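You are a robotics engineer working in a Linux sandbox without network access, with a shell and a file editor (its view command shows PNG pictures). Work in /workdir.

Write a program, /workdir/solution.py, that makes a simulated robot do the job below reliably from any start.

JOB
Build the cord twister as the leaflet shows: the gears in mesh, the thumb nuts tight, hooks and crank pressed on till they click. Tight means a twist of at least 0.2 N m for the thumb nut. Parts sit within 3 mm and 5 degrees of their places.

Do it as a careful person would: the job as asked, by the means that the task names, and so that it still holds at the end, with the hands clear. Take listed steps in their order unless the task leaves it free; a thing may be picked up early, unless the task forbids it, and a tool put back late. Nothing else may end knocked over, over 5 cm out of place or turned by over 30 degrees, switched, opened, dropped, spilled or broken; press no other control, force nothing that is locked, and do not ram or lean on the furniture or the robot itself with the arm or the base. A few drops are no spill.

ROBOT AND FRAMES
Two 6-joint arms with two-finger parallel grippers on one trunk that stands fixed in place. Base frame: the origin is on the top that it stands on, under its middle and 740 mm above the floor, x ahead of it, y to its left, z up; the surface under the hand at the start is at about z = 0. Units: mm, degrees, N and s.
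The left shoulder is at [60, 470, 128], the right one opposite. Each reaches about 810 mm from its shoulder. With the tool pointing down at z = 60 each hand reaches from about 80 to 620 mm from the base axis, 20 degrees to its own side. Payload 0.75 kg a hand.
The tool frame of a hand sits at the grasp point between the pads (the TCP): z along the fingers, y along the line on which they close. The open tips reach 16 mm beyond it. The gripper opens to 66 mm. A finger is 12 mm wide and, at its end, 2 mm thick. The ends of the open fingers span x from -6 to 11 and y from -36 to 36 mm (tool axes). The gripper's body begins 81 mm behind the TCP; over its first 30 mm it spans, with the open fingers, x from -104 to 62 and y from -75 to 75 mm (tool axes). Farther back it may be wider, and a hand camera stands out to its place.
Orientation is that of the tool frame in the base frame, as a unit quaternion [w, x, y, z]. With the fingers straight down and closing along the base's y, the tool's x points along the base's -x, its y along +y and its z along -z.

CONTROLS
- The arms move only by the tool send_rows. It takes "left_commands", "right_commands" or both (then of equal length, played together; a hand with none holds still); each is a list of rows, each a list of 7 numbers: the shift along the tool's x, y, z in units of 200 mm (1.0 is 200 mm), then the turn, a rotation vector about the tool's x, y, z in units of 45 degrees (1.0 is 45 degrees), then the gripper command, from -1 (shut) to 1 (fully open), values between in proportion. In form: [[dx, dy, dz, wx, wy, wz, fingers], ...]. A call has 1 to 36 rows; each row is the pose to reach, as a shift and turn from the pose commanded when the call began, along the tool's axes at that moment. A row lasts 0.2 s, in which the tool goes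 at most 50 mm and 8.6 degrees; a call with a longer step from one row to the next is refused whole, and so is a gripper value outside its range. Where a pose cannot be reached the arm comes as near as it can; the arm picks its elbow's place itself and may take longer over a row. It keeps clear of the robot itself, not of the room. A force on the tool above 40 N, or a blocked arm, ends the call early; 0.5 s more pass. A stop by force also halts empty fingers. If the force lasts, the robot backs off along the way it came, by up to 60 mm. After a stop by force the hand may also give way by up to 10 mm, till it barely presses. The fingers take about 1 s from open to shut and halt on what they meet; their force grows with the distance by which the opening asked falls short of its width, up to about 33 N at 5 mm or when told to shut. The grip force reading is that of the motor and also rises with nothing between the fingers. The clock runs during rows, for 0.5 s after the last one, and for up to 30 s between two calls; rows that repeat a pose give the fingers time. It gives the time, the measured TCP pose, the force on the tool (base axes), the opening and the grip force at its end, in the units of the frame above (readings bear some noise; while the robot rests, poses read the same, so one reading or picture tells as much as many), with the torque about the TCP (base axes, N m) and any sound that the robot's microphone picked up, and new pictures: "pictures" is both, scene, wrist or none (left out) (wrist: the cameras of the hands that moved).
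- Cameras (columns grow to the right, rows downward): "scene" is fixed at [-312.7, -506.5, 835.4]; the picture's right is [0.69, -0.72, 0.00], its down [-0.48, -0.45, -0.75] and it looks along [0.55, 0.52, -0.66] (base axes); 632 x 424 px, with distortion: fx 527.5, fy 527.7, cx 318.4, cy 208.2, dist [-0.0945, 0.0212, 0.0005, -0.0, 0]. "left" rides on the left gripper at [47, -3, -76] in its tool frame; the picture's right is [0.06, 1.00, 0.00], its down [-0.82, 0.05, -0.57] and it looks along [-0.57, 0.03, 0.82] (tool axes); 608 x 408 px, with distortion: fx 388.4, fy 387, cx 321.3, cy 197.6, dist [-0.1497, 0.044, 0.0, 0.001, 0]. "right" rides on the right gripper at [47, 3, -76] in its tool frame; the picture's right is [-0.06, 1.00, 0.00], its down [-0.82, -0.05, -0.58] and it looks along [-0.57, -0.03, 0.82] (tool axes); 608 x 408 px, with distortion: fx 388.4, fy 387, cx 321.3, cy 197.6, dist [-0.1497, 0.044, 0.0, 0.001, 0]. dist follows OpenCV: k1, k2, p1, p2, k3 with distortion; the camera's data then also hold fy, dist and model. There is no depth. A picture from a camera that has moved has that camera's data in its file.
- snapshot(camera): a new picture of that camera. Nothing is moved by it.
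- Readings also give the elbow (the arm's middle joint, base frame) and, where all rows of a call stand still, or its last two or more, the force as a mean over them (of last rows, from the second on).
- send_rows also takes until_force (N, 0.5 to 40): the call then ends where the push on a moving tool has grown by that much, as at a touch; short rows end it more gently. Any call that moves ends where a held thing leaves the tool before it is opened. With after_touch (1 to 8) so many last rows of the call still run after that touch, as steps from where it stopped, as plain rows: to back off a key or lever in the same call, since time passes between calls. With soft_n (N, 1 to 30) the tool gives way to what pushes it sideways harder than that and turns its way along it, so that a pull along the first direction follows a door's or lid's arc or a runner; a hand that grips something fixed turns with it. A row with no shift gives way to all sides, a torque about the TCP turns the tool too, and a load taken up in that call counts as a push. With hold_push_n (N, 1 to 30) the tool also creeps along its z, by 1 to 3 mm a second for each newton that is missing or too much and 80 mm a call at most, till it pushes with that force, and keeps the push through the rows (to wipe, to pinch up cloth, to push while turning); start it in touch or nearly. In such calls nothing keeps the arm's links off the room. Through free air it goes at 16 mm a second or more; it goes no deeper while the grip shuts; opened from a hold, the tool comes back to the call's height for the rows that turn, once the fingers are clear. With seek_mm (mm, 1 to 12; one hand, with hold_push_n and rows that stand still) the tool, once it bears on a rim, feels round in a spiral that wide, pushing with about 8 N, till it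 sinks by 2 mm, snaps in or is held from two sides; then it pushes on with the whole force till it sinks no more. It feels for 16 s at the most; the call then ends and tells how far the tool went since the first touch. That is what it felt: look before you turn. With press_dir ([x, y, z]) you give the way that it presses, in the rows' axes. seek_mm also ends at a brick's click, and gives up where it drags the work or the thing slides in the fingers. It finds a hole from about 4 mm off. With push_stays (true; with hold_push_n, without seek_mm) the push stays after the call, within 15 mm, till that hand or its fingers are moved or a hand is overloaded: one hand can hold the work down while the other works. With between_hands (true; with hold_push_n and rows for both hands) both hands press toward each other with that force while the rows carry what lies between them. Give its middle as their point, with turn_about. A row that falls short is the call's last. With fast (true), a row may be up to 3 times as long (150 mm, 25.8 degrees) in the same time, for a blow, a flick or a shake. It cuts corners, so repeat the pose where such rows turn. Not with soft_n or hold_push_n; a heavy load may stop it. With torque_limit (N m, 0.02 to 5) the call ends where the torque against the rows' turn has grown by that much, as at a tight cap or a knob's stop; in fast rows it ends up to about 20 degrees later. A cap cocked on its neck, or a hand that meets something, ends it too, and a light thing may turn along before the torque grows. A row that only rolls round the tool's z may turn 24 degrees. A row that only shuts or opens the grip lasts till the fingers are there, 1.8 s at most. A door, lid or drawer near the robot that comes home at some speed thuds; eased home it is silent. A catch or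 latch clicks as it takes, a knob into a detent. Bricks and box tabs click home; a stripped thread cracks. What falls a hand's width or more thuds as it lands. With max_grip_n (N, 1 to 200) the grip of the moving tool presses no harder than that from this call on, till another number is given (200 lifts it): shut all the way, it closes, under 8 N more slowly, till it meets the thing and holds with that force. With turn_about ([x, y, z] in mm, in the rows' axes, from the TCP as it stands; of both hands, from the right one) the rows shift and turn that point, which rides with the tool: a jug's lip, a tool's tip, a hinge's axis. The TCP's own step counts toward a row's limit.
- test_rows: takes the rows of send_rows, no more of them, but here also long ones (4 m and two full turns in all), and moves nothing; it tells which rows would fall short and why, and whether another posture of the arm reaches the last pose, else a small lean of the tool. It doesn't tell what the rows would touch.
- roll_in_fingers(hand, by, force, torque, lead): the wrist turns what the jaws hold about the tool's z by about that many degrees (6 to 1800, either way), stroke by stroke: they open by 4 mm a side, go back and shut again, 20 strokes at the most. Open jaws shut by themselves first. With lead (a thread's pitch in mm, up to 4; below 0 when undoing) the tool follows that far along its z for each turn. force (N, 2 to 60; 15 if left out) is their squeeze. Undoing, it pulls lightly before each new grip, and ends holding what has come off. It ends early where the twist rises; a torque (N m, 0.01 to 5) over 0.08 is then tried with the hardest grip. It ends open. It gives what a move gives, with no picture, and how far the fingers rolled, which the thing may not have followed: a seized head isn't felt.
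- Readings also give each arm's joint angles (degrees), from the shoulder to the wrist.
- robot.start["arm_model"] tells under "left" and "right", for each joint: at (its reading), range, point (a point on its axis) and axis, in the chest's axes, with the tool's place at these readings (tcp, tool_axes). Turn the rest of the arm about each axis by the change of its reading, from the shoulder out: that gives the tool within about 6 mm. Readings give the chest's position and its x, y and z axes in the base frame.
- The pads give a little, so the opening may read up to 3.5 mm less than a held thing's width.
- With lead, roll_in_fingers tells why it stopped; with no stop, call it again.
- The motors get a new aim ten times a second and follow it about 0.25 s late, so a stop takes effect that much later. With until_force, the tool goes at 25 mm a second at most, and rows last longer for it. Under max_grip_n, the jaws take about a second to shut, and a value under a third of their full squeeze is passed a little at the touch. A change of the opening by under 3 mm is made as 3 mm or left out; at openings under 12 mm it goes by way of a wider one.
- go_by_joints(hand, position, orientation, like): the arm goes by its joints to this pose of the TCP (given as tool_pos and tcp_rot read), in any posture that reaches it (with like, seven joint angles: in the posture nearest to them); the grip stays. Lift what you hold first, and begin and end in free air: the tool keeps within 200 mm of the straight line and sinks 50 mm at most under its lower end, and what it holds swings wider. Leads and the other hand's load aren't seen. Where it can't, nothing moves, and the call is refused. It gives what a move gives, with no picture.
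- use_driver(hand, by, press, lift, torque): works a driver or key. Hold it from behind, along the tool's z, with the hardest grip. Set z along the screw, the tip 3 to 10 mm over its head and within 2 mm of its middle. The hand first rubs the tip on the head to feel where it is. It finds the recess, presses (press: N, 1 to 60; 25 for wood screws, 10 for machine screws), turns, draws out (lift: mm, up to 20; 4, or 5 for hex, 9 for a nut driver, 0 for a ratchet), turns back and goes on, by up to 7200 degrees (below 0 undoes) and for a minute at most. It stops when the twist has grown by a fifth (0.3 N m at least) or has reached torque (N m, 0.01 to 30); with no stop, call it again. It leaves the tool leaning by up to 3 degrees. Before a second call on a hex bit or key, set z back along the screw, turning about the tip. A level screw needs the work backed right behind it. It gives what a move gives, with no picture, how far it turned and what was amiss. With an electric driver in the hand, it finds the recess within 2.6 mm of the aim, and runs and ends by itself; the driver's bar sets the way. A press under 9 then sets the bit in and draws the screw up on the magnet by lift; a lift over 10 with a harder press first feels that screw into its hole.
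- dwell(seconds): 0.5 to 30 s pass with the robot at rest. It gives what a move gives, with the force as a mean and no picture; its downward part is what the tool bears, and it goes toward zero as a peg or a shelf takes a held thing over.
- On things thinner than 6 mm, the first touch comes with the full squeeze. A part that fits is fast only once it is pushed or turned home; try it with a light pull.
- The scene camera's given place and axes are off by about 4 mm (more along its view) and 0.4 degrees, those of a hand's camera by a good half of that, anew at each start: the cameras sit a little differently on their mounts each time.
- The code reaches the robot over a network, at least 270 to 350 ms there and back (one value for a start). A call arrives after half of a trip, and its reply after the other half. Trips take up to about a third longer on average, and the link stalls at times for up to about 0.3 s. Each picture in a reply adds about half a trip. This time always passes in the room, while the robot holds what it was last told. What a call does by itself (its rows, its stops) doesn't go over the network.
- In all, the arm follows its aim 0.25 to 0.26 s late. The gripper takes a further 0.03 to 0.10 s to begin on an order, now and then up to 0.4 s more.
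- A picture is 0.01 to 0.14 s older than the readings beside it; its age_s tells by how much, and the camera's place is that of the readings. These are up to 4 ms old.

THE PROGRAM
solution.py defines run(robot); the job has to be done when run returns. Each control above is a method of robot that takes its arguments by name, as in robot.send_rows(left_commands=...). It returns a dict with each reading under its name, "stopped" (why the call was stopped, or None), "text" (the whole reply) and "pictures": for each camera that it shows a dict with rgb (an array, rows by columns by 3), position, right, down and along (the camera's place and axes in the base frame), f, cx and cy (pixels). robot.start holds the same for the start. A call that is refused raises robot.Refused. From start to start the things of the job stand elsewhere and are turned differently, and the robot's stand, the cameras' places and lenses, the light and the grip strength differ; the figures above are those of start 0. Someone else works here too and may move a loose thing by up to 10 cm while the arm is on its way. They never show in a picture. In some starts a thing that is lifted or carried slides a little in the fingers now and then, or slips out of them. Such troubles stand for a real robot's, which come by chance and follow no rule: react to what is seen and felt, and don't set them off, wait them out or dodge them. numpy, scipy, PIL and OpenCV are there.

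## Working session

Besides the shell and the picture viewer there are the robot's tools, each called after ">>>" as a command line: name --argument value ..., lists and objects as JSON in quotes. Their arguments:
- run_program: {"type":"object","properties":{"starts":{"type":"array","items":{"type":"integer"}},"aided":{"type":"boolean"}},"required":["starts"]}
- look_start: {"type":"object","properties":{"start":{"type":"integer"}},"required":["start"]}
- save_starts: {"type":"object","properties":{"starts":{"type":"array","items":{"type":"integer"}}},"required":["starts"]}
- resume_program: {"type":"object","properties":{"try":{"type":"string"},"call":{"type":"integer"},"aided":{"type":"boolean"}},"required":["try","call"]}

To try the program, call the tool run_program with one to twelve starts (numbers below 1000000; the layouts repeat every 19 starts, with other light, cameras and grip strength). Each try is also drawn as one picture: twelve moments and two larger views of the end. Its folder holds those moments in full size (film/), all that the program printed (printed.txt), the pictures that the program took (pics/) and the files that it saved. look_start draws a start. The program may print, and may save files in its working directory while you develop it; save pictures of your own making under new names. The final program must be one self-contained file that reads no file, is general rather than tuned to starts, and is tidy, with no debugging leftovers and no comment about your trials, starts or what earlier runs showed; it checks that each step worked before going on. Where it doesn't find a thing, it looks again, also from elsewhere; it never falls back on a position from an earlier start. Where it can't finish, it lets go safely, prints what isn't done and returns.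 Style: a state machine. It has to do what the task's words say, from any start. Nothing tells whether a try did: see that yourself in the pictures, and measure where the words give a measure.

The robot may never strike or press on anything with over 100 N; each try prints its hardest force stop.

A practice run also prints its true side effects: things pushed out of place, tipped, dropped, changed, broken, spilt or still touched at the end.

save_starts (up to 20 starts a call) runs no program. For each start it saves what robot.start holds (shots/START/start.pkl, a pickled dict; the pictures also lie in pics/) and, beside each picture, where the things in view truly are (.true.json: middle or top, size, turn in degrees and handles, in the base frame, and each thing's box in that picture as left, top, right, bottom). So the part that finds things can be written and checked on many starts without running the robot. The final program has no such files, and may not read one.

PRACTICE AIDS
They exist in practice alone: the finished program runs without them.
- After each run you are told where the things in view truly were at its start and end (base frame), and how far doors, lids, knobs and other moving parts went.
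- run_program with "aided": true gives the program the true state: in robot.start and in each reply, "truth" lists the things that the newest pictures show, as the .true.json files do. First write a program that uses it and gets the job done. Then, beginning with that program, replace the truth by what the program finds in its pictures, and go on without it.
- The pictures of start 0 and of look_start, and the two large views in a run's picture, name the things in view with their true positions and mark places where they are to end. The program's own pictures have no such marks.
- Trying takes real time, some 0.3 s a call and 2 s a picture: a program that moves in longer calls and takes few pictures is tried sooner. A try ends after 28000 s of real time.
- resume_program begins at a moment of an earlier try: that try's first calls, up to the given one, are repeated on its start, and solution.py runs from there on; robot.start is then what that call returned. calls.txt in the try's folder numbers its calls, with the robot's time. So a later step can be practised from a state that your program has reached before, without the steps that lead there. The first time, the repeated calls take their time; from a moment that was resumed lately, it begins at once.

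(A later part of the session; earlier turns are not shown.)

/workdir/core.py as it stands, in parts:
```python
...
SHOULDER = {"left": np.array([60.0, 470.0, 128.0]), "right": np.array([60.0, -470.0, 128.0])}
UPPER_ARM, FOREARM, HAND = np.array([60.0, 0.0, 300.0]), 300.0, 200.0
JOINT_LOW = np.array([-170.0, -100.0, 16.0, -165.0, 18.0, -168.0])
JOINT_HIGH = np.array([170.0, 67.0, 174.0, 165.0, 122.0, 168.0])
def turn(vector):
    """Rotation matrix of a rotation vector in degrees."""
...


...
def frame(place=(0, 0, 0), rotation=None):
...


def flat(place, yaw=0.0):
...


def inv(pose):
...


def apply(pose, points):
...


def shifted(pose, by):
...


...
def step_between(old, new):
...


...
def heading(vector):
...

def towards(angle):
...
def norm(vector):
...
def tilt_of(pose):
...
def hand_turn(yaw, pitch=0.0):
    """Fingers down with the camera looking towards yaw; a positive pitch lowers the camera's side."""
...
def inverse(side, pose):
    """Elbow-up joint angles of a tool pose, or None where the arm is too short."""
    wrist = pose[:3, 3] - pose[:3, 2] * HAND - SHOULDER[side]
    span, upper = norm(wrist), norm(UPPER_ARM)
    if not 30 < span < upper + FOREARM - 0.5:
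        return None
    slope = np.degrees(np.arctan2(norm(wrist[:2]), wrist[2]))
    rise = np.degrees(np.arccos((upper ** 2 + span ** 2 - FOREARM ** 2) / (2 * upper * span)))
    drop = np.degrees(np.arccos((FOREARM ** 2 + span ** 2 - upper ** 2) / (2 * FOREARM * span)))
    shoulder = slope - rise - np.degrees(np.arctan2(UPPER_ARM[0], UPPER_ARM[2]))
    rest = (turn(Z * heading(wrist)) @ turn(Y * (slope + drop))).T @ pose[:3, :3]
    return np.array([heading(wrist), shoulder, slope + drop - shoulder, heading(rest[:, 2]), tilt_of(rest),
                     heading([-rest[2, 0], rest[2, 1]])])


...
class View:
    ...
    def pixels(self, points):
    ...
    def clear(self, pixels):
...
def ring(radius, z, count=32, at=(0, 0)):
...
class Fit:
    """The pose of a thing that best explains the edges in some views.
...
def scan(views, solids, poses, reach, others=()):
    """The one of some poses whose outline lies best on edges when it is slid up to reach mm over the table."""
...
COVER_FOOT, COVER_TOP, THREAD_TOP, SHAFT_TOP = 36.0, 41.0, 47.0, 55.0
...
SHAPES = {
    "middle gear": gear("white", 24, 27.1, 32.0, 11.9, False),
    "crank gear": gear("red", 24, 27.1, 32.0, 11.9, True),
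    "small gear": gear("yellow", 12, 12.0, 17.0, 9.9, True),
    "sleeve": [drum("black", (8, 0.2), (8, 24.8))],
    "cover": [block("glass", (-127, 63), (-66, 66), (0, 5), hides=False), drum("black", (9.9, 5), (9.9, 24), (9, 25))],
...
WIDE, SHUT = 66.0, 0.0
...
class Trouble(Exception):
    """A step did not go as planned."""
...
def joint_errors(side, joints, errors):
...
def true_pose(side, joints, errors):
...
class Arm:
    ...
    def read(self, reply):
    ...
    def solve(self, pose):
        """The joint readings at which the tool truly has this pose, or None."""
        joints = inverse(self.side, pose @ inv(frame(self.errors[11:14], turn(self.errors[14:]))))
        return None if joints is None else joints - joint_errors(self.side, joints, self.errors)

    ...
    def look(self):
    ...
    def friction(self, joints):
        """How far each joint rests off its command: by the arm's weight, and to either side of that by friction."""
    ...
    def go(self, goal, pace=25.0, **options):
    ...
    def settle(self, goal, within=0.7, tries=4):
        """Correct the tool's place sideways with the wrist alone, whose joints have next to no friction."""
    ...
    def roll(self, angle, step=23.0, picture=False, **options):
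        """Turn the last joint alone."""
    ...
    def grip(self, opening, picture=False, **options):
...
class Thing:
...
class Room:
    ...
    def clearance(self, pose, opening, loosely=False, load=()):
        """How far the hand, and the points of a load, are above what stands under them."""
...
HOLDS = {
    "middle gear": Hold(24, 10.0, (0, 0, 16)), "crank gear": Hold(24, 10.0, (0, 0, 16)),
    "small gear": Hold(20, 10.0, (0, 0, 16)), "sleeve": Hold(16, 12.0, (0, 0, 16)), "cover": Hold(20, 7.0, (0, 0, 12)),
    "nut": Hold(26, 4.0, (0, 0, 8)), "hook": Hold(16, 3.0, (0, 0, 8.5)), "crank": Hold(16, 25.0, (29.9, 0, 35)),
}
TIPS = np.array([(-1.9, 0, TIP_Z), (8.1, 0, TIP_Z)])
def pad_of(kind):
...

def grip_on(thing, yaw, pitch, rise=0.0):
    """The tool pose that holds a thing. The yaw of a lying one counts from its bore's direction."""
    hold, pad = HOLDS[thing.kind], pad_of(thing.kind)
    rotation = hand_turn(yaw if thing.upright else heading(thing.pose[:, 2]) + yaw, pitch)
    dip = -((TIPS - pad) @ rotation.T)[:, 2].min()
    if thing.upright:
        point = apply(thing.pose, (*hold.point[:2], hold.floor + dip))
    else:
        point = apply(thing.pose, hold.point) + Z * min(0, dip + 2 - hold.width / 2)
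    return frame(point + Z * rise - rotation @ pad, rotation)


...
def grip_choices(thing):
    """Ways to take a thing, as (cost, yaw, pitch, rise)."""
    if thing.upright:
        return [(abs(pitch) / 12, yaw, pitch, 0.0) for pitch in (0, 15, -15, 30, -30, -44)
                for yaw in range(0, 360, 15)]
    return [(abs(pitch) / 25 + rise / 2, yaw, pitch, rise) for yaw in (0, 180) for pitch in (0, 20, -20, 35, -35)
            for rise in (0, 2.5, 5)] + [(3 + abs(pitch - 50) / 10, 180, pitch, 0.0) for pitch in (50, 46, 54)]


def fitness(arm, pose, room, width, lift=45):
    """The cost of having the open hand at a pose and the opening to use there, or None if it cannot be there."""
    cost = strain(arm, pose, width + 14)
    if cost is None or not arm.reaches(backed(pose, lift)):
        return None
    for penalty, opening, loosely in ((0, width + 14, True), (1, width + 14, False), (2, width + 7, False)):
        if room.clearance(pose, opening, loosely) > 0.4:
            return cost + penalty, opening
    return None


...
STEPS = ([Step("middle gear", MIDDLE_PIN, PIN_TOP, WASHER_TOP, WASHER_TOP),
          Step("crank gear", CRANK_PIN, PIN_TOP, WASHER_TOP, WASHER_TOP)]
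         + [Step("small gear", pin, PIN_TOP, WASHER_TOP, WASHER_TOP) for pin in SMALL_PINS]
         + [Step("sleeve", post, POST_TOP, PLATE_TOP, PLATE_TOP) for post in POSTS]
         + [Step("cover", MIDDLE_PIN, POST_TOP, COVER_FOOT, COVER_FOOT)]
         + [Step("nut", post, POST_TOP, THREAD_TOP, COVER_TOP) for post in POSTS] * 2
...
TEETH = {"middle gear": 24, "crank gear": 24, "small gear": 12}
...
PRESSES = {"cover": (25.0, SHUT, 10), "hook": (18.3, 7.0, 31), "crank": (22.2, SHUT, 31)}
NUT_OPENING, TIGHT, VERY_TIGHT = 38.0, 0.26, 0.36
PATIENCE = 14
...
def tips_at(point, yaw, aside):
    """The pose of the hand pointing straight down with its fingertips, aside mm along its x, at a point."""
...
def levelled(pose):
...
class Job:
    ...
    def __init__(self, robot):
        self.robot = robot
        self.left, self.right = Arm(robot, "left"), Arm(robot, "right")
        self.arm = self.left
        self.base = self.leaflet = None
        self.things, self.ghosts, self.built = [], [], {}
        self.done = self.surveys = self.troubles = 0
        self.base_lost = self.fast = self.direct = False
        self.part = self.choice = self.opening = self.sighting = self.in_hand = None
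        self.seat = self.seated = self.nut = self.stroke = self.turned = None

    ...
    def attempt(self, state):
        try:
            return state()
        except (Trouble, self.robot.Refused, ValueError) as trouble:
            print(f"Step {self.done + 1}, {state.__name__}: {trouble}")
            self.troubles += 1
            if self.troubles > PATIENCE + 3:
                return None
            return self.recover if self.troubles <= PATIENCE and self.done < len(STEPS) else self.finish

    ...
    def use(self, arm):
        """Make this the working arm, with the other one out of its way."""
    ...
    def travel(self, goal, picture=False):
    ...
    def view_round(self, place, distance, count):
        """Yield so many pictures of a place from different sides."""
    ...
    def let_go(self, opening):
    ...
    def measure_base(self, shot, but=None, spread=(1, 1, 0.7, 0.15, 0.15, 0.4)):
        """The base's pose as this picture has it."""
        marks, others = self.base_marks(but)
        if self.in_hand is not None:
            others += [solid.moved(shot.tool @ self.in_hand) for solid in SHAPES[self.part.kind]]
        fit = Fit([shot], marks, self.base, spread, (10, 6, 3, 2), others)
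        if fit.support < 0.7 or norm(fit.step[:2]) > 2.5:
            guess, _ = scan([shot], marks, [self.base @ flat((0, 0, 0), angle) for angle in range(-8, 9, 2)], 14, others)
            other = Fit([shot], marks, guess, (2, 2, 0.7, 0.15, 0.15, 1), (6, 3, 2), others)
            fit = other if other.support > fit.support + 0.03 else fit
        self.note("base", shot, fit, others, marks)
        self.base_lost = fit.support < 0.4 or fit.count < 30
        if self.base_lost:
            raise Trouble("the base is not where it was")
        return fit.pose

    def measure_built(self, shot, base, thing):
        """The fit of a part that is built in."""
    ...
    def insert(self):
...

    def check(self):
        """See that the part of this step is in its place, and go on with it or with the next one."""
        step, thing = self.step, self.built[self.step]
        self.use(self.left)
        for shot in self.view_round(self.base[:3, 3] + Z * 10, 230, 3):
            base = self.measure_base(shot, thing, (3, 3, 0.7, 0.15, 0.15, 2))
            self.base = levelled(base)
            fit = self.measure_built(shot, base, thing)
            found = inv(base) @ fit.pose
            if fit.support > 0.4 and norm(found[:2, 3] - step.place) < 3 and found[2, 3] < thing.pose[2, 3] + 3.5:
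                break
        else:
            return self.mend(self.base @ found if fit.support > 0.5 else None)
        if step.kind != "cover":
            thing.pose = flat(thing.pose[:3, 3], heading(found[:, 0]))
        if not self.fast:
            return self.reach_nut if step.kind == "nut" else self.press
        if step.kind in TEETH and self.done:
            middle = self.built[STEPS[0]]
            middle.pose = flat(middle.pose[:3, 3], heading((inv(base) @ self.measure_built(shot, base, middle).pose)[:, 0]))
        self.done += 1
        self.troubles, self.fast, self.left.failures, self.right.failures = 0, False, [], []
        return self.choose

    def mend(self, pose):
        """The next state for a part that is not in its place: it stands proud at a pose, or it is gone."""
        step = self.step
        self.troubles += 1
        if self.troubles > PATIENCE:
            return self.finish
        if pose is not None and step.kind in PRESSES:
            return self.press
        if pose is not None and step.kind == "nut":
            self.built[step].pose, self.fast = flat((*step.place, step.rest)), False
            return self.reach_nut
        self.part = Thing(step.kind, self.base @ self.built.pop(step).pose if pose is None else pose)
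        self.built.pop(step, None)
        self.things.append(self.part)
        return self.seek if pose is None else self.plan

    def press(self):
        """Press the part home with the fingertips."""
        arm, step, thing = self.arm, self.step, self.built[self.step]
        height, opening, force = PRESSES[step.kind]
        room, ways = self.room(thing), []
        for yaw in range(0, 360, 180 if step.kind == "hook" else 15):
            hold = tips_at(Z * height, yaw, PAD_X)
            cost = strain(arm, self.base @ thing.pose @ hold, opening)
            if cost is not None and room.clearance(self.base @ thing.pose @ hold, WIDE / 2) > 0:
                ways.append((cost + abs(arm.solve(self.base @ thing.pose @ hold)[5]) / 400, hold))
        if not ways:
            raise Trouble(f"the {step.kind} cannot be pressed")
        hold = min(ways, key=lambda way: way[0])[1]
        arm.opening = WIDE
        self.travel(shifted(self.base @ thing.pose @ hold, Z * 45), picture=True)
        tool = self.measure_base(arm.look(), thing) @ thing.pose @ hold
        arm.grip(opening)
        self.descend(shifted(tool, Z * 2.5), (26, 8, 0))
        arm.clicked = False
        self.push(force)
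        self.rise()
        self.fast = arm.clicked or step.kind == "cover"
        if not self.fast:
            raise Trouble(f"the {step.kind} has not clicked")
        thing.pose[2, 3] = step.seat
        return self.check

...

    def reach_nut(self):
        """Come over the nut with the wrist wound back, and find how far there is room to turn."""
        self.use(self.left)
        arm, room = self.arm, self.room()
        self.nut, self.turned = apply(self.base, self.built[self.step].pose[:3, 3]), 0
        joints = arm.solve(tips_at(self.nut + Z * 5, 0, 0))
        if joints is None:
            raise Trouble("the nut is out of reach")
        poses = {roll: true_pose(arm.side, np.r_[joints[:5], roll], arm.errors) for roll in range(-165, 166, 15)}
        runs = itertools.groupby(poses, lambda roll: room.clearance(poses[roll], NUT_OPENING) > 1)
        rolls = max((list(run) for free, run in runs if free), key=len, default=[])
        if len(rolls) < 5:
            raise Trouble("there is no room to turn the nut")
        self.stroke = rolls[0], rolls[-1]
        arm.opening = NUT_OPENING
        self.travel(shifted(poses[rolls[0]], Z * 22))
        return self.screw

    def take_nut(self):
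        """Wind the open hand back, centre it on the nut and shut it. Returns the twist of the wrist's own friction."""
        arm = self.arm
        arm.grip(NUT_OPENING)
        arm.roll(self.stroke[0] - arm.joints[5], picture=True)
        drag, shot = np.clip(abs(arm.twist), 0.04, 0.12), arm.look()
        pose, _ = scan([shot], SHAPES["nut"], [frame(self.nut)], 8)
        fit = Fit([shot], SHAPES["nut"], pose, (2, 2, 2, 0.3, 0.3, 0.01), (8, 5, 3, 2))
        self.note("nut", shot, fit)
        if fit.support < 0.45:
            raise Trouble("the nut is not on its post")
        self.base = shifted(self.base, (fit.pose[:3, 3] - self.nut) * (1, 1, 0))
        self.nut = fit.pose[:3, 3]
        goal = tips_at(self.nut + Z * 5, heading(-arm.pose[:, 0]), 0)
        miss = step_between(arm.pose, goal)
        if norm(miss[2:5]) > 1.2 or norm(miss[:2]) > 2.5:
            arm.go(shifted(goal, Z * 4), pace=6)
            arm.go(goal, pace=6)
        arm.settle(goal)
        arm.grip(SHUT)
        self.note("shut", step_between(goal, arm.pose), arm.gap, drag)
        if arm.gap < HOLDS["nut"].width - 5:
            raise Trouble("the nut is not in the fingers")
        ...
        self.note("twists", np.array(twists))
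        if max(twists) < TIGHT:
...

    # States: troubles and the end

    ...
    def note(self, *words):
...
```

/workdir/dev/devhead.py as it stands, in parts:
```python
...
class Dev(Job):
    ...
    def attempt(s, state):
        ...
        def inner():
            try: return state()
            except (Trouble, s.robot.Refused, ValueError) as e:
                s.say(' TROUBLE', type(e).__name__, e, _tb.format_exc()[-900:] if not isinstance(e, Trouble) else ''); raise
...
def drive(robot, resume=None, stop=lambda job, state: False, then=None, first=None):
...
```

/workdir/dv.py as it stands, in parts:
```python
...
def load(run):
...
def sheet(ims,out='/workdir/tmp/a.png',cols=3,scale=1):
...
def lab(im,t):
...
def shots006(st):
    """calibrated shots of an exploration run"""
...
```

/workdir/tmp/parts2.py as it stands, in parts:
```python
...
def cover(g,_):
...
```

```bash
cd /workdir && grep -h " base 0" runs/014_start*/notes.txt runs/008_start*/notes.txt | awk '{print $3}' | sort -n | uniq -c | tr '\n' ' '; echo; cat > tmp/x.py <<'E'
from dv import *
lay=pickle.load(open('tmp/layouts.pkl','rb'))
for st in range(19):
    T=lay[st];b=[t for t in T if t['name']=='peg board']
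    s=''
    for t in T:
        if t['name'] in('cord hook','hand crank'):
            s+=' | %s %s t%d'%(t['name'][5:6],np.int32(t['centre']),t['tilt'])
            if b:
                B=flat(b[0]['centre'],b[0]['yaw']);q=apply(inv(B),t['centre'])
                if abs(q[:2]).max()<135 and abs(q[:2]).min()<65: s+=' B%s'%np.int32(q[:2])
    print(st,b and (b[0]['size'],b[0]['yaw']),s)
E
PYTHONPATH=$PYTHONPATH:. python3 tmp/x.py; sed -n 230,330p runs/031_start3/notes.txt | cut -c1-200
```

```text
      1 0.71       1 0.73       1 0.74       1 0.77       3 0.78       2 0.79       2 0.80       5 0.81       2 0.82       3 0.83       1 0.84       3 0.85       2 0.86      10 0.87      10 0.88      12 0.89       2 0.90       3 0.91       8 0.92       3 0.93       4 0.94       5 0.95      10 0.96       8 0.97       8 0.98       3 0.99 
0 []  | h [ 472 -211    8] t90 | h [295 -59   8] t90 | c [124  82   9] t90 | h [53 90  8] t90
1 []  | h [ 497 -135    8] t90 | h [141  46   8] t90 | h [469 -67   8] t90
2 []  | h [447  49   8] t90 | h [246 -11   8] t90 | h [355 -13   9] t87
3 []  | h [ 410 -144    6] t103 | h [428  66   8] t90 | h [452 149   8] t88 | c [ 490 -182    9] t90
4 []  | h [299 -53   8] t90 | h [ 523 -109    8] t90 | h [ 306 -104    8] t90
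5 []  | h [467 177   8] t90 | h [150 240   8] t90 | h [140 145   8] t90
6 []  | h [ 343 -270    8] t90 | h [462  45   8] t90 | h [ 544 -226    8] t90
7 []  | h [437  97   8] t90 | h [ 503 -235    8] t90 | h [ 340 -286    8] t90
8 []  | h [416 209   8] t90 | h [151 -10   8] t90 | h [ 76 -28   8] t90
9 []  | h [ 428 -192    8] t90 | h [421 -54  16] t90 | h [124 116   8] t90
10 ([200.0, 60.0, 25.0], -90.0)  | h [121 -25   8] t90 | h [ 351 -219    8] t90 B[ 69 -49] | h [ 523 -254    8] t90 | c [ 476 -192    9] t90 B[42 76]
11 []  | h [178 107   8] t90 | h [ 431 -152   16] t90 | h [ 524 -213    8] t90
12 []  | h [312 361   8] t90 | h [ 363 -159    9] t86 | h [302 -14   8] t90
13 []  | h [66 72  8] t90 | h [470   8   8] t90 | h [191  29   8] t90 | c [ 410 -152   14] t96
14 []  | h [424 289   8] t90 | h [105  24   8] t90 | h [438 -85   8] t111
15 []  | h [456 -95   8] t90 | h [ 383 -215    8] t88 | h [456 102   8] t90
16 []  | h [417 -78  16] t90 | h [ 358 -172    8] t90 | h [466  31   8] t90
17 []  | h [ 509 -226    8] t90 | h [ 465 -138    8] t90 | h [424 -37   8] t90
18 ([200.0, 60.0, 25.0], -93.0)  | h [303 379   8] t90 | h [447  44   8] t90 B[-45  62] | h [ 488 -106    8] t90 | c [426 -27  12] t90 B[26 45]
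600  gripped 14.7 [-0.33  0.61 -0.96  0.07 -0.03  0.13]
601  hold 0.86 n75 [ 0.18  0.02 -0.3   0.26  0.26 -1.15] gap 14.7 n036
601 PUT_DOWN 15 left hook t=1339
603  hold 0.84 n70 [ 0.15 -0.02 -0.1   0.17  0.51 -0.08] gap 14.7 n037
606  put [260.05 319.38   8.69] [ 0.05 -0.62 -0.44 -0.17  0.14  0.16]
608 PLAN 15 left hook t=1359
608  choice left [180, 50, 0.0] 30 True
608 LOCATE 15 left hook t=1359
610  relook hook 0.69 [259.4  316.51   7.16] moved [-0.64 -2.87 -1.53] tilt 89.1 n038
610 GRASP 15 left hook t=1370
612  relook hook 0.73 [259.55 317.46   8.52] moved [0.14 0.95 1.37] tilt 88.0 n039
615  gripped 14.7 [-0.57  0.15 -0.09 -0.08  0.17 -0.1 ]
616  hold 0.64 n45 [-0.65  0.14  0.03  0.16 -0.36  0.81] gap 14.7 n040
616 CARRY 15 left hook t=1381
618  hold 0.74 n58 [ 0.02 -0.   -0.13  0.12  1.32  0.91] gap 14.7 n041
618  base 0.84 n225 [-0.4  -0.21 -1.71  0.05  0.02 -0.04] n042
618 INSERT 15 left hook t=1391
622  over [-0.1   0.53 -0.34  0.3   0.29 -0.06]
623  down 48.0 48.31451027514696 [-0.13 -0.08] 1.2
624  down 44.5 47.53266303789827 [ 0.06 -0.19] 4.8
625  push 7 [-0.03 -0.15 -0.76] 10.4 False
626  push 10 [ 0.17 -0.17 -0.83] 12.1 False
627  push 13 [ 0.27 -0.18 -1.23] 11.9 True
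630 CHECK 15 left hook t=1408
631  base 0.67 n327 [-0.86 -0.07 -0.75  0.04  0.06  0.21] n043
631  built hook 0.69 n66 [-0.73 -0.02  0.16 -0.28 -0.13  3.22] 
631 CHOOSE 16 left hook t=1413
631 PLAN 16 left hook t=1413
631  choice left [180, 0, 0] 30 False
631 LOCATE 16 left hook t=1413
632  relook hook 0.69 [428.08  63.93   6.34] moved [ 0.62 -1.13 -0.52] tilt 86.2 n044
632 GRASP 16 left hook t=1417
634  relook hook 0.69 [428.06  64.27   5.99] moved [-0.02  0.34 -0.35] tilt 88.5 n045
637  gripped 15.0 [ 0.    0.32 -0.79  0.05 -0.01  0.  ]
638  hold 0.53 n104 [-2.4   0.12  3.78  0.1   1.39  0.58] gap 15.0 n046
638 PUT_DOWN 16 left hook t=1428
639  hold 0.55 n113 [ 1.93 -0.24 -2.47  0.37  2.02 -1.25] gap 15.0 n047
642  put [261.57 318.75   8.43] [ 1.57 -1.25 -1.25  0.01 -0.27 -0.05]
644 PLAN 16 left hook t=1445
644  choice left [180, 50, 0.0] 30 True
644 LOCATE 16 left hook t=1445
645  relook hook 0.52 [260.93 315.86   8.58] moved [-0.64 -2.88  0.15] tilt 89.2 n048
645 GRASP 16 left hook t=1448
647  relook hook 0.64 [259.94 318.39   8.74] moved [-0.98  2.52  0.17] tilt 89.0 n049
652  gripped 15.0 [-0.11  0.57 -0.03 -0.35 -0.32  0.03]
653  hold 0.69 n42 [-0.48  0.01 -0.31  0.4   0.85  1.19] gap 15.0 n050
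653 CARRY 16 left hook t=1462
655  hold 0.68 n42 [ 0.04 -0.02  0.04  0.12  0.11 -0.13] gap 15.0 n051
655  base 0.74 n245 [ 0.18 -0.07 -0.83  0.25 -0.    0.19] n052
655 INSERT 16 left hook t=1472
658  over [ 0.18  0.34  1.24 -0.09  0.03 -0.1 ]
659  down 48.0 47.855597525226884 [-0.68 -0.44] 4.6
660  down 44.5 47.7518000515001 [-0.98 -0.73] 8.4
661  push 7 [-0.02 -0.18 -0.22] 13.6 False
662  push 10 [ 0.19  0.23 -0.91] 14.9 True
665 CHECK 16 left hook t=1486
666  base 0.66 n367 [ 0.25 -0.09 -0.47  0.03  0.04 -0.16] n053
666  built hook 0.63 n60 [ -0.17  -0.65  -0.04  -0.4   -0.36 -11.71] 
666 CHOOSE 17 left hook t=1491
666 PLAN 17 left hook t=1491
666  TROUBLE Trouble the hook cannot be taken 
666  choice left [180, 50, 0.0] 30 True
666 RECOVER 17 left hook t=1491
666 SEEK 17 left hook t=1491
670  found [(array([ 410.85, -143.88,    5.53]), np.float64(0.5706280496069397))]
670 PLAN 17 right hook t=1509
670  TROUBLE Trouble the hook cannot be taken 
670  choice right [180, 50, 0.0] 30 True
670 RECOVER 17 right hook t=1509
670 SEEK 17 right hook t=1509
673  found [(array([ 410.7 , -143.61,    8.19]), np.float64(0.4958263092065909))]
673 PLAN 17 right hook t=1524
673  TROUBLE Trouble the hook cannot be taken 
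673  choice right [180, 50, 0.0] 30 True
673 RECOVER 17 right hook t=1524
673 SEEK 17 right hook t=1524
676  found [(array([369.03, -44.51,   5.46]), np.float64(0.715294603524229))]
676 PLAN 17 right hook t=1540
676  TROUBLE Trouble the hook cannot be taken 
676  choice right [180, 50, 0.0] 30 True
676 RECOVER 17 right hook t=1540
676 SEEK 17 right hook t=1540
680  found [(array([ 407.14, -142.6 ,    6.03]), np.float64(0.736703366739158))]
680 SURVEY 17 left hook t=1556
717  things [('peg board', [371.0, -136.0, 11.0], 0.87), ('roll', [400.0, -306.0, 48.0], 0.67), ('crank', [490.0, -182.0, 8.0], 0.89), ('hook', [409.0, -143.0, 6.0], 0.56)] [-1.03 -0.27 -0.07  1.68 -0
717  cpu 8.5
717 CHOOSE 17 right  t=1720
717 PLAN 17 right hook t=1720
717  TROUBLE Trouble the hook cannot be taken 
717  choice right [180, 50, 0.0] 30 True
717 RECOVER 17 right hook t=1720
717 SEEK 17 right hook t=1720
720  found [(array([370.93, -43.95,   6.64]), np.float64(0.6343517329910141))]
720 PLAN 17 right hook t=1741
720  TROUBLE Trouble the hook cannot be taken 
720  choice right [180, 50, 0.0] 30 True
720 RECOVER 17 right hook t=1741
720 SEEK 17 right hook t=1741
724  found [(array([ 406.99, -143.06,    5.42]), np.float64(0.6556203801606394))]
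724 SURVEY 17 left hook t=1757
Traceback (most recent call last):
```

```bash
cd /workdir && cat > tmp/x.py <<'E'
from dv import *
sys.path.insert(0,'/workdir/tmp')
ims=[]
def crop(v,p,k=60):
    c=np.int32(v.pixels(np.array(p,float)));im=np.pad(np.uint8(np.clip(v.image*1.2,0,255)),((k,k),(k,k),(0,0)));im=im[c[1]:c[1]+2*k,c[0]:c[0]+2*k]
    return cv2.resize(im,None,fx=2.5,fy=2.5,interpolation=cv2.INTER_CUBIC)[::-1,::-1].copy()
for st,p in((3,(410,-144,6)),(14,(438,-85,8)),(18,(426,-27,12)),(9,(421,-54,16))):
    arms,S,B=shots006(st)
    S=[s for s in S if s.clear(s.pixels(np.array(p,float)+ring(25,0))).all()];S.sort(key=lambda s:norm(s.eye-p))
    for s in S[:4]: ims.append(lab(crop(s,p),'%d %d'%(st,norm(s.eye-p))))
    ims+=[ims[-1]*0]*(-len(ims)%4)
sheet(ims,cols=4)
E
PYTHONPATH=$PYTHONPATH:. python3 tmp/x.py
```

```text
(no output)
```

View /workdir/tmp/a.png

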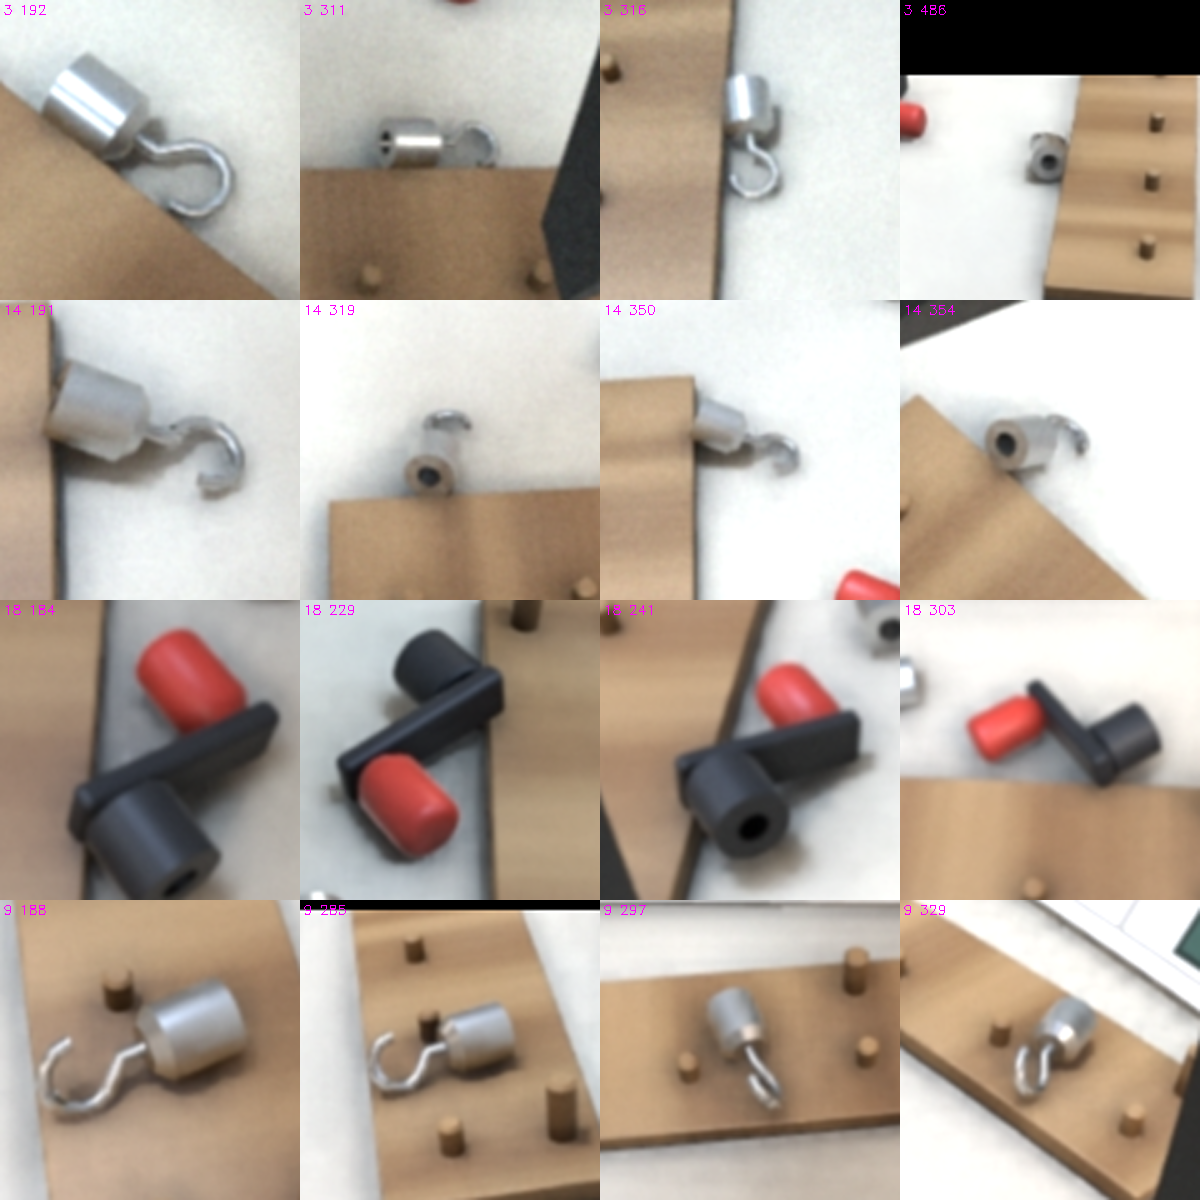

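```bash
cd /workdir && cp -r src tmp/src_old2 && python3 - <<'E'
import re
def sub(path, old, new, count=1):
    s=open(path).read()
    assert s.count(old)>=1,(path,old)
    assert count==0 or s.count(old)==count,(path,old,s.count(old))
    open(path,'w').write(s.replace(old,new))
a='src/a_geometry.py'
sub(a,'''    """Elbow-up joint angles of a tool pose, or None where the arm is too short."""
    wrist = pose[:3, 3] - pose[:3, 2] * HAND - SHOULDER[side]
    span, upper = norm(wrist), norm(UPPER_ARM)
    if not 30 < span < upper + FOREARM - 0.5:
        return None
''','''    """Elbow-up joint angles of a tool pose; the arm is stretched out where it is too short."""
    wrist = pose[:3, 3] - pose[:3, 2] * HAND - SHOULDER[side]
    upper = norm(UPPER_ARM)
    span = np.clip(norm(wrist), 30, upper + FOREARM - 1e-3)
''')
sub(a,'-100.0, 16.0,','-100.0, 24.0,')
d='src/d_arm.py'
sub(d,'''        return None if joints is None else joints - joint_errors(self.side, joints, self.errors)''',
'''        return joints - joint_errors(self.side, joints, self.errors) if 16 < joints[2] < 184 else None''')
f='src/f_plan.py'
sub(f,'''def grip_on(thing, yaw, pitch, rise=0.0):
    """The tool pose that holds a thing. The yaw of a lying one counts from its bore's direction."""
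    hold, pad = HOLDS[thing.kind], pad_of(thing.kind)
    rotation = hand_turn(yaw if thing.upright else heading(thing.pose[:, 2]) + yaw, pitch)
    dip = -((TIPS - pad) @ rotation.T)[:, 2].min()
    if thing.upright:
        point = apply(thing.pose, (*hold.point[:2], hold.floor + dip))
    else:
        point = apply(thing.pose, hold.point) + Z * min(0, dip + 2 - hold.width / 2)
    return frame(point + Z * rise - rotation @ pad, rotation)
''','''def grip_on(thing, yaw, pitch, rise=0.0, lean=0.0):
    """The tool pose that holds a thing. For a lying one, yaw counts from its bore, and the hand may lean round that."""
    hold, pad, bore = HOLDS[thing.kind], pad_of(thing.kind), heading(thing.pose[:, 2])
    rotation = hand_turn(yaw if thing.upright else bore + yaw, pitch)
    dip = -((TIPS - pad) @ rotation.T)[:, 2].min()
    if thing.upright:
        return frame(apply(thing.pose, (*hold.point[:2], hold.floor + dip)) - rotation @ pad, rotation)
    about = frame(apply(thing.pose, hold.point), turn(towards(bore) * lean))
    return about @ frame(Z * (rise + min(0, dip + 2 - hold.width / 2)) - rotation @ pad, rotation)
''')
sub(f,'''    """Ways to take a thing, as (cost, yaw, pitch, rise)."""
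    if thing.upright:
        return [(abs(pitch) / 12, yaw, pitch, 0.0) for pitch in (0, 15, -15, 30, -30, -44)
                for yaw in range(0, 360, 15)]
    return [(abs(pitch) / 25 + rise / 2, yaw, pitch, rise) for yaw in (0, 180) for pitch in (0, 20, -20, 35, -35)
            for rise in (0, 2.5, 5)] + [(3 + abs(pitch - 50) / 10, 180, pitch, 0.0) for pitch in (50, 46, 54)]
''','''    """Ways to take a thing: a cost, and the arguments of grip_on."""
    if thing.upright:
        return [(abs(pitch) / 12, yaw, pitch) for pitch in (0, 15, -15, 30, -30, -44) for yaw in range(0, 360, 15)]
    depths = ((0, 0, 0), (1.2, 2.5, 0), (2.5, 3.5, 20), (2.5, 3.5, -20), (3.5, 4, 28), (3.5, 4, -28), (4, 5, 0))
    steep = [(3 + abs(pitch - 50) / 10, 180, pitch + tilt_of(thing.pose) - 90) for pitch in (50, 46, 54)]
    return steep + [(cost + abs(pitch) / 25, yaw, pitch, rise, lean) for yaw in (0, 180)
                    for pitch in (0, 20, -20, 35, -35) for cost, rise, lean in depths]
''')
sub(f,'''    for penalty, opening, loosely in ((0, width + 14, True), (1, width + 14, False), (2, width + 7, False)):
        if room.clearance(pose, opening, loosely) > 0.4:
            return cost + penalty, opening
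''','''    for penalty, spare, loosely, least in ((0, 14, True, 0.4), (1, 14, False, 0.4), (2, 7, False, 0.4), (12, 5, False, -3)):
        if room.clearance(pose, width + spare, loosely) > least:
            return cost + penalty, width + spare
''')
g='src/g_job.py'
sub(g,"NUT_OPENING, TIGHT, VERY_TIGHT = 38.0, 0.26, 0.36","NUT_OPENING, THREAD_PITCH, TIGHT, VERY_TIGHT = 38.0, 1.0, 0.27, 0.35")
sub(g,"except (Trouble, self.robot.Refused, ValueError) as trouble:","except Exception as trouble:")
s=open(g).read()
i=s.index("    def check(self):");j=s.index("    def press(self):")
s=s[:i]+'''    def check(self):
        """See whether the part of this step is in its place."""
        step, thing = self.step, self.built[self.step]
        self.use(self.left)
        fits = []
        for shot in self.view_round(self.base[:3, 3] + Z * 10, 230, 3):
            base = self.measure_base(shot, thing, (3, 3, 0.7, 0.15, 0.15, 2))
            self.base = levelled(base)
            fits.append(self.measure_built(shot, base, thing))
            found = inv(base) @ fits[-1].pose
            if fits[-1].support > 0.4 and norm(found[:2, 3] - step.place) < 3 and found[2, 3] < thing.pose[2, 3] + 3.5:
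                if step.kind != "cover":
                    thing.pose = flat(thing.pose[:3, 3], heading(found[:, 0]))
                if step.kind in TEETH and self.done:
                    middle = self.built[STEPS[0]]
                    teeth = inv(base) @ self.measure_built(shot, base, middle).pose
                    middle.pose = flat(middle.pose[:3, 3], heading(teeth[:, 0]))
                return self.go_on
        if not fits:
            raise Trouble("the base cannot be looked at")
        best = max(fits, key=lambda fit: fit.support)
        return self.mend(best.pose if best.support > 0.5 else None)

    def go_on(self):
        """Make the part fast, or if it is, turn to the next step."""
        if not self.fast:
            return self.reach_nut if self.step.kind == "nut" else self.press
        self.done += 1
        self.troubles, self.fast, self.left.failures, self.right.failures = 0, False, [], []
        return self.choose

    def mend(self, pose):
        """The next state for a part that is not in its place: it stands proud at a pose, or it is gone."""
        step, self.fast = self.step, False
        self.troubles += 1
        if self.troubles > PATIENCE:
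            return self.finish
        if pose is not None and step.kind == "nut":
            self.built[step].pose[2, 3] = COVER_TOP + THREAD_PITCH / 4
        if pose is not None and step.kind in ("nut", *PRESSES):
            return self.go_on
        planned = self.base @ self.built.pop(step).pose
        self.part = Thing(step.kind, planned if pose is None else pose)
        self.things.append(self.part)
        return self.seek if pose is None else self.plan

'''+s[j:]
i=s.index("    def reach_nut(self):");j=s.index("    # States: troubles and the end")
s=s[:i]+'''    def reach_nut(self):
        """Come over the nut, and find how far there is room to turn."""
        self.use(self.left)
        arm, room, pose = self.arm, self.room(), self.built[self.step].pose
        self.nut = apply(self.base, pose[:3, 3])
        joints = arm.solve(tips_at(self.nut + Z * 5, 0, 0))
        if joints is None:
            raise Trouble("the nut is out of reach")
        poses = {roll: true_pose(arm.side, np.r_[joints[:5], roll], arm.errors) for roll in range(-165, 166, 15)}
        runs = itertools.groupby(poses, lambda roll: room.clearance(poses[roll], NUT_OPENING) > 1)
        rolls = max((list(run) for free, run in runs if free), key=len, default=[])
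        if len(rolls) < 6:
            raise Trouble("there is no room to turn the nut")
        self.stroke = rolls[0], rolls[-1]
        arm.opening = NUT_OPENING
        self.travel(shifted(poses[rolls[2]], Z * 22))
        return self.screw if pose[2, 3] > COVER_TOP else self.tighten

    def take_nut(self):
        """Wind the open hand back, centre it on the nut and shut it. Returns the twist of the wrist's own friction."""
        arm = self.arm
        arm.grip(NUT_OPENING)
        arm.roll(self.stroke[0] - arm.joints[5], picture=True)
        drag, shot = np.clip(abs(arm.twist), 0.05, 0.14), arm.look()
        pose, _ = scan([shot], SHAPES["nut"], [frame(self.nut)], 10)
        fit = Fit([shot], SHAPES["nut"], pose, (2, 2, 2, 0.3, 0.3, 0.01), (8, 5, 3, 2))
        self.note("nut", shot, fit)
        if fit.support < 0.45:
            raise Trouble("the nut is not on its post")
        self.base = shifted(self.base, (fit.pose[:3, 3] - self.nut) * (1, 1, 0))
        self.nut = fit.pose[:3, 3]
        goal = tips_at(self.nut + Z * 5, heading(-arm.pose[:, 0]), 0)
        miss = step_between(arm.pose, goal)
        if norm(miss[2:5]) > 1.2 or norm(miss[:2]) > 2.5:
            arm.go(shifted(goal, Z * 4), pace=6)
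            arm.go(goal, pace=6)
        arm.settle(goal)
        arm.grip(SHUT)
        self.note("shut", step_between(goal, arm.pose), arm.gap, drag)
        if arm.gap < HOLDS["nut"].width - 5:
            raise Trouble("the nut is not in the fingers")
        return drag

    def screw(self):
        """One stroke: fast as far as the nut is sure to run free, then slowly until it meets the cover."""
        arm, pose = self.arm, self.built[self.step].pose
        self.take_nut()
        if pose[2, 3] == THREAD_TOP:
            arm.go(shifted(arm.pose, -Z * 2.5), pace=6, pressing=True)
        while arm.joints[5] < self.stroke[1] - 15 and not arm.reply["stopped"]:
            start, free = arm.joints[5], 360 * ((pose[2, 3] - COVER_TOP) / THREAD_PITCH - 0.3)
            if free > 20:
                arm.roll(min(free, self.stroke[1] - start), torque_limit=0.2)
            else:
                arm.roll(min(135, self.stroke[1] - start), 4.5, torque_limit=0.15)
            pose[2, 3] = max(pose[2, 3] - THREAD_PITCH * (arm.joints[5] - start) / 360, COVER_TOP + THREAD_PITCH / 4)
            self.note("stroke", arm.joints[5] - start, pose[2, 3], arm.twist, arm.push, arm.reply["stopped"])
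        if arm.reply["stopped"]:
            pose[2, 3] = COVER_TOP
            self.let_go(NUT_OPENING + 10)
            return self.reach_nut
        self.troubles += (self.stroke[1] - self.stroke[0]) / 330 * (free < 20)
        return self.screw if self.troubles < PATIENCE else self.finish

    def tighten(self):
        """Turn on by small steps until the nut is well tight or the fingers have slipped round one of its corners."""
        arm, drag, twists = self.arm, self.take_nut(), [0.0]
        while len(twists) < 16 and twists[-1] < VERY_TIGHT:
            arm.roll(4, 2.1)
            twists.append(arm.twist - drag)
        self.note("twists", np.array(twists))
        self.let_go(NUT_OPENING + 10)
        self.fast = max(twists) > TIGHT
        if not self.fast:
            self.built[self.step].pose[2, 3] = COVER_TOP + THREAD_PITCH / 4
            raise Trouble("the nut is not tight yet")
        return self.check

'''+s[j:]
s=s.replace("self.seat = self.seated = self.nut = self.stroke = self.turned = None","self.seat = self.seated = self.nut = self.stroke = None")
s=s.replace('''            guess, _ = scan([shot], marks, [self.base @ flat((0, 0, 0), angle) for angle in range(-8, 9, 2)], 14, others)''','''            guess, _ = scan([shot], marks, [self.base @ flat((0, 0, 0), angle) for angle in range(-8, 9, 2)], 14, others)''')
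s=s.replace("self.base_lost = fit.support < 0.4 or fit.count < 30","self.base_lost = fit.support < 0.55 or fit.count < 30")
open(g,'w').write(s)
sub('dev/devhead.py',"except (Trouble, s.robot.Refused, ValueError) as e:","except Exception as e:")
E
cat > build.py <<'E'
import sys,glob,re
parts=sorted(glob.glob('/workdir/src/[a-z]_*.py'))
txt='\n'.join(open(p).read().rstrip('\n')+'\n' for p in parts)
txt=re.sub(r'\n{4,}','\n\n\n',txt)
open('/workdir/core.py','w').write(txt)
if len(sys.argv)>1:
    if sys.argv[1]=='final':
        txt=re.sub(r'\n    def note\(self, \*words\):\n        pass\n','',txt)
        txt=re.sub(r'^ *self\.note\(.*\)\n','',txt,flags=re.M)
        assert 'note' not in txt
    else: txt+='\n\n'+open('/workdir/dev/devhead.py').read()+'\n'+open(sys.argv[1]).read()
    compile(txt,'solution.py','exec')
    open('/workdir/solution.py','w').write(txt)
E
python3 build.py final && python3 build.py dev/full.py && cat dev/full.py
```

```text
def run(robot):
    drive(robot)
```

```bash
cd /workdir && cat > dev/t1.py <<'E'
def run(robot):
    def first(job):
        job.built[job.step].pose[2, 3] = 47 - job.turned / 360
    drive(robot, first=first)
E
python3 build.py dev/t1.py
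```

```text
(no output)
```

>>> resume_program --try "031_start3" --call 302 --aided true

```text
start 3: the program ran to its end; ended at 3521 s after 822 calls; force stops 0; side effects: none; picture: runs/032_start3/film.png
truly, at the start (base frame, mm): twister base middle [272.0, 140.0, 29.0], turned -85.0 degrees; middle gear middle [222.0, 508.0, 11.0], turned -104.0 degrees; crank gear middle [211.0, 410.0, 21.0], turned 64.0 degrees; small gear middle [461.0, 243.0, 21.0], turned 106.0 degrees; spacer sleeve middle [454.0, 6.0, 13.0], turned -75.0 degrees; small gear middle [409.0, 539.0, 21.0], turned -161.0 degrees; spacer sleeve middle [282.0, 404.0, 13.0], turned -16.0 degrees; small gear middle [449.0, 306.0, 21.0], turned 15.0 degrees; spacer sleeve middle [396.0, 320.0, 13.0], turned 67.0 degrees; cover plate middle [194.0, -160.0, 13.0], turned 61.0 degrees; thumb nut middle [286.0, 354.0, 7.0], turned -171.0 degrees; cord hook middle [410.0, -144.0, 6.0], turned 2.0 degrees; thumb nut middle [387.0, 255.0, 7.0], turned 79.0 degrees; cord hook middle [428.0, 66.0, 8.0], turned -159.0 degrees; cord hook middle [452.0, 149.0, 8.0], turned 34.0 degrees; hand crank middle [490.0, -182.0, 9.0], turned -104.0 degrees
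truly, at the end (base frame, mm): twister base middle [268.0, 144.0, 29.0], turned -85.0 degrees; middle gear middle [270.0, 119.0, 24.0], turned -175.0 degrees; crank gear middle [265.0, 179.0, 34.0], turned 27.0 degrees; small gear middle [307.0, 145.0, 34.0], turned 140.0 degrees; spacer sleeve middle [220.0, 81.0, 24.0], turned -101.0 degrees; small gear middle [229.0, 138.0, 34.0], turned 109.0 degrees; spacer sleeve middle [261.0, 231.0, 24.0], turned -81.0 degrees; small gear middle [273.0, 73.0, 34.0], turned 48.0 degrees; spacer sleeve middle [324.0, 90.0, 24.0], turned 3.0 degrees; cover plate middle [268.0, 150.0, 49.0], turned -85.0 degrees; thumb nut middle [261.0, 231.0, 48.0], turned 108.0 degrees; cord hook middle [307.0, 144.0, 67.0], turned -131.0 degrees; thumb nut middle [324.0, 90.0, 48.0], turned -17.0 degrees; cord hook middle [323.0, 115.0, 49.0], turned -136.0 degrees; thumb nut middle [220.0, 82.0, 48.0], turned 166.0 degrees; cord hook middle [273.0, 73.0, 67.0], turned -142.0 degrees
resume 031_start3/state_298.pkl 0.45
Step 11, tighten: the nut is not tight yet
Step 17, plan: the hook cannot be taken
Step 17, grasp: the hook is not where it was
Step 17, plan: the hook cannot be taken
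Step 17, insert: the hook does not go on
Step 18, choose: no hook is to be seen
Step 18, plan: the hook cannot be taken
Step 18, choose: no hook is to be seen
Step 18, plan: the hook cannot be taken
Step 18, plan: the hook cannot be taken
Step 18, plan: the hook cannot be taken
Step 18, plan: the hook cannot be taken
Step 18, plan: the hook cannot be taken
Step 18, plan: the hook cannot be taken
Step 18, locate: the hook is not where it was
Step 18, plan: the hook cannot be taken
Step 18, locate: the hook is not where it was
Step 18, plan: the hook cannot be taken
Step 18, locate: the hook is not where it was
Step 18, plan: the hook cannot be taken
done 17 of 19 calls 823 cpu 139
```

```bash
cd /workdir; cut -c1-200 runs/032_start3/notes.txt | grep -v -E "^[0-9]+  (nut|shut|hold|base|over|down|built|relook|gripped|choice)|SCREW|CHECK|GO_ON|CHOOSE|LOCATE|GRASP|CARRY" | head -90
```

```text
305  stroke 260.2734919183922 41.70063107170879 -0.15 0.8 stopped in row 13 (left hand): the torque grew by the amount asked; the commanded pose is now the measured one
307 REACH_NUT 9 left nut t=716
309 TIGHTEN 9 left nut t=730
324  twists [ 0.    0.23  0.11  0.15  0.07  0.07 -0.07  0.21  0.35]
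327 PLAN 10 left nut t=762
336 INSERT 10 left nut t=780
341  wiggle 55.19342062339578 2.8
342  wiggle 50.71789660490611 -1.0
347 REACH_NUT 10 left nut t=799
355  stroke 329.2055283311186 46.08554019908023 0.09 8.9 None
361  stroke 329.0608802233352 45.171482198459856 0.09 2.6 None
369  stroke 328.93412175119 44.25777630470655 0.07 4.2 None
377  stroke 329.68341596103403 43.34198903814813 0.12 0.8 None
381  stroke 329.58078572248166 42.42648685558568 0.12 -0.2 None
385  stroke 328.73368048550253 41.51333774312595 0.15 -0.5 None
393  stroke 76.66959106134706 41.30036665684443 0.09 -0.4 None
394  stroke 135.09447176859396 41.25 0.06 0.2 None
395  stroke 65.0899990854795 41.25 -0.23 0.7 stopped in row 16 (left hand): the torque grew by the amount asked; the commanded pose is now the measured one
397 REACH_NUT 10 left nut t=923
399 TIGHTEN 10 left nut t=937
422  twists [ 0.    0.01  0.03 -0.03  0.07  0.05  0.01  0.04  0.    0.03  0.08  0.06  0.06  0.04  0.1   0.04]
424  TROUBLE Trouble the nut is not tight yet 
424 RECOVER 10 left nut t=973
425 REACH_NUT 10 left nut t=980
432  stroke 14.741684357272987 41.25 -0.3 -1.6 stopped in row 5 (left hand): the torque grew by the amount asked; the commanded pose is now the measured one
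434 REACH_NUT 10 left nut t=1002
435 TIGHTEN 10 left nut t=1005
449  twists [ 0.    0.04 -0.03  0.03  0.26  0.41]
453 PLAN 11 left nut t=1037
461 INSERT 11 left nut t=1054
472 REACH_NUT 11 left nut t=1071
480  stroke 329.64973911980934 46.084306280222755 0.1 4.4 None
486  stroke 328.9089798814807 45.17067022499642 0.09 2.9 None
493  stroke 329.1219043445526 44.25644271292822 0.06 0.1 None
497  stroke 328.89331856977424 43.34285016134551 0.09 0.7 None
502  stroke 329.82955979616065 42.42665693968951 0.11 0.3 None
508  stroke 330.39595037442564 41.50889041087166 0.08 3.0 None
514  stroke 74.88348865684452 41.3008807201582 0.11 0.2 None
515  stroke 134.78081772515245 41.25 0.23 -0.4 None
516  stroke 14.15441632227025 41.25 -0.29 1.0 stopped in row 4 (left hand): the torque grew by the amount asked; the commanded pose is now the measured one
518 REACH_NUT 11 left nut t=1184
520 TIGHTEN 11 left nut t=1196
528  twists [0.   0.35]
532 REACH_NUT 12 left  t=1220
533 TIGHTEN 12 left  t=1229
547  twists [ 0.    0.22  0.23  0.2   0.13  0.07 -0.1   0.05  0.17  0.36]
550 REACH_NUT 13 left  t=1261
551 TIGHTEN 13 left  t=1270
561  twists [ 0.    0.08  0.01 -0.1   0.25  0.5 ]
565 REACH_NUT 14 left  t=1297
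566 TIGHTEN 14 left  t=1305
576  twists [0.   0.37]
580 PLAN 15 left hook t=1332
587 PUT_DOWN 15 left hook t=1346
592  put [260.84 319.59   9.34] [ 0.84 -0.41 -1.37  0.26 -0.13  0.  ]
594 PLAN 15 left hook t=1366
604 INSERT 15 left hook t=1400
610  push 7 [ 0.18 -0.09 -0.12] 9.6 False
611  push 10 [ 0.17 -0.49 -0.23] 13.3 False
612  push 13 [ 0.06 -0.79 -0.43] 15.8 False
613  push 16 [ 0.26 -0.28 -1.34] 18.6 True
617 PLAN 16 left hook t=1421
617  cpu 2.8
625 PUT_DOWN 16 left hook t=1439
629  put [259.88 319.42   8.41] [-0.12 -0.58 -2.14  0.34 -0.32 -0.16]
631  cpu 2.2
631 PLAN 16 left hook t=1456
641 INSERT 16 left hook t=1481
647  push 7 [ 0.1 -0.2 -0.1] 13.3 False
648  push 10 [ 0.19 -0.29 -0.11] 17.0 False
649  push 13 [ 0.49 -1.32 -0.77] 18.4 False
650  push 16 [ 0.77 -2.32 -1.77] 17.7 False
651  push 19 [ 2.25 -4.04 -5.24] 16.4 False
652  push 22 [ 2.44 -4.33 -9.75] 15.3 False
658 SEEK 16 left hook t=1514
661  found [(array([343.01, 108.1 ,   7.48]), np.float64(0.4935449735449736))]
661 PLAN 16 left hook t=1529
661  TROUBLE Trouble the hook cannot be taken 
661 RECOVER 16 left hook t=1529
661 SEEK 16 left hook t=1529
664  found []
664 SURVEY 16 left hook t=1544
701  things [('peg board', [371.0, -136.0, 12.0], 0.87), ('roll', [401.0, -306.0, 48.0], 0.67), ('crank', [489.0, -182.0, 10.0], 0.85), ('hook', [407.0, -143.0, 8.0], 0.53)] [-1.03 -0.27 -0.07  1.68 -
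701  cpu 8.4
701 PLAN 16 right hook t=1708
712 PUT_DOWN 16 right hook t=1735
716  put [209.71  -4.72   7.99] [-0.29  0.28 -1.67 -0.15  0.23 -0.23]
718 PLAN 16 right hook t=1750
720 PLAN 16 left hook t=1762
720  cpu 2.9
```

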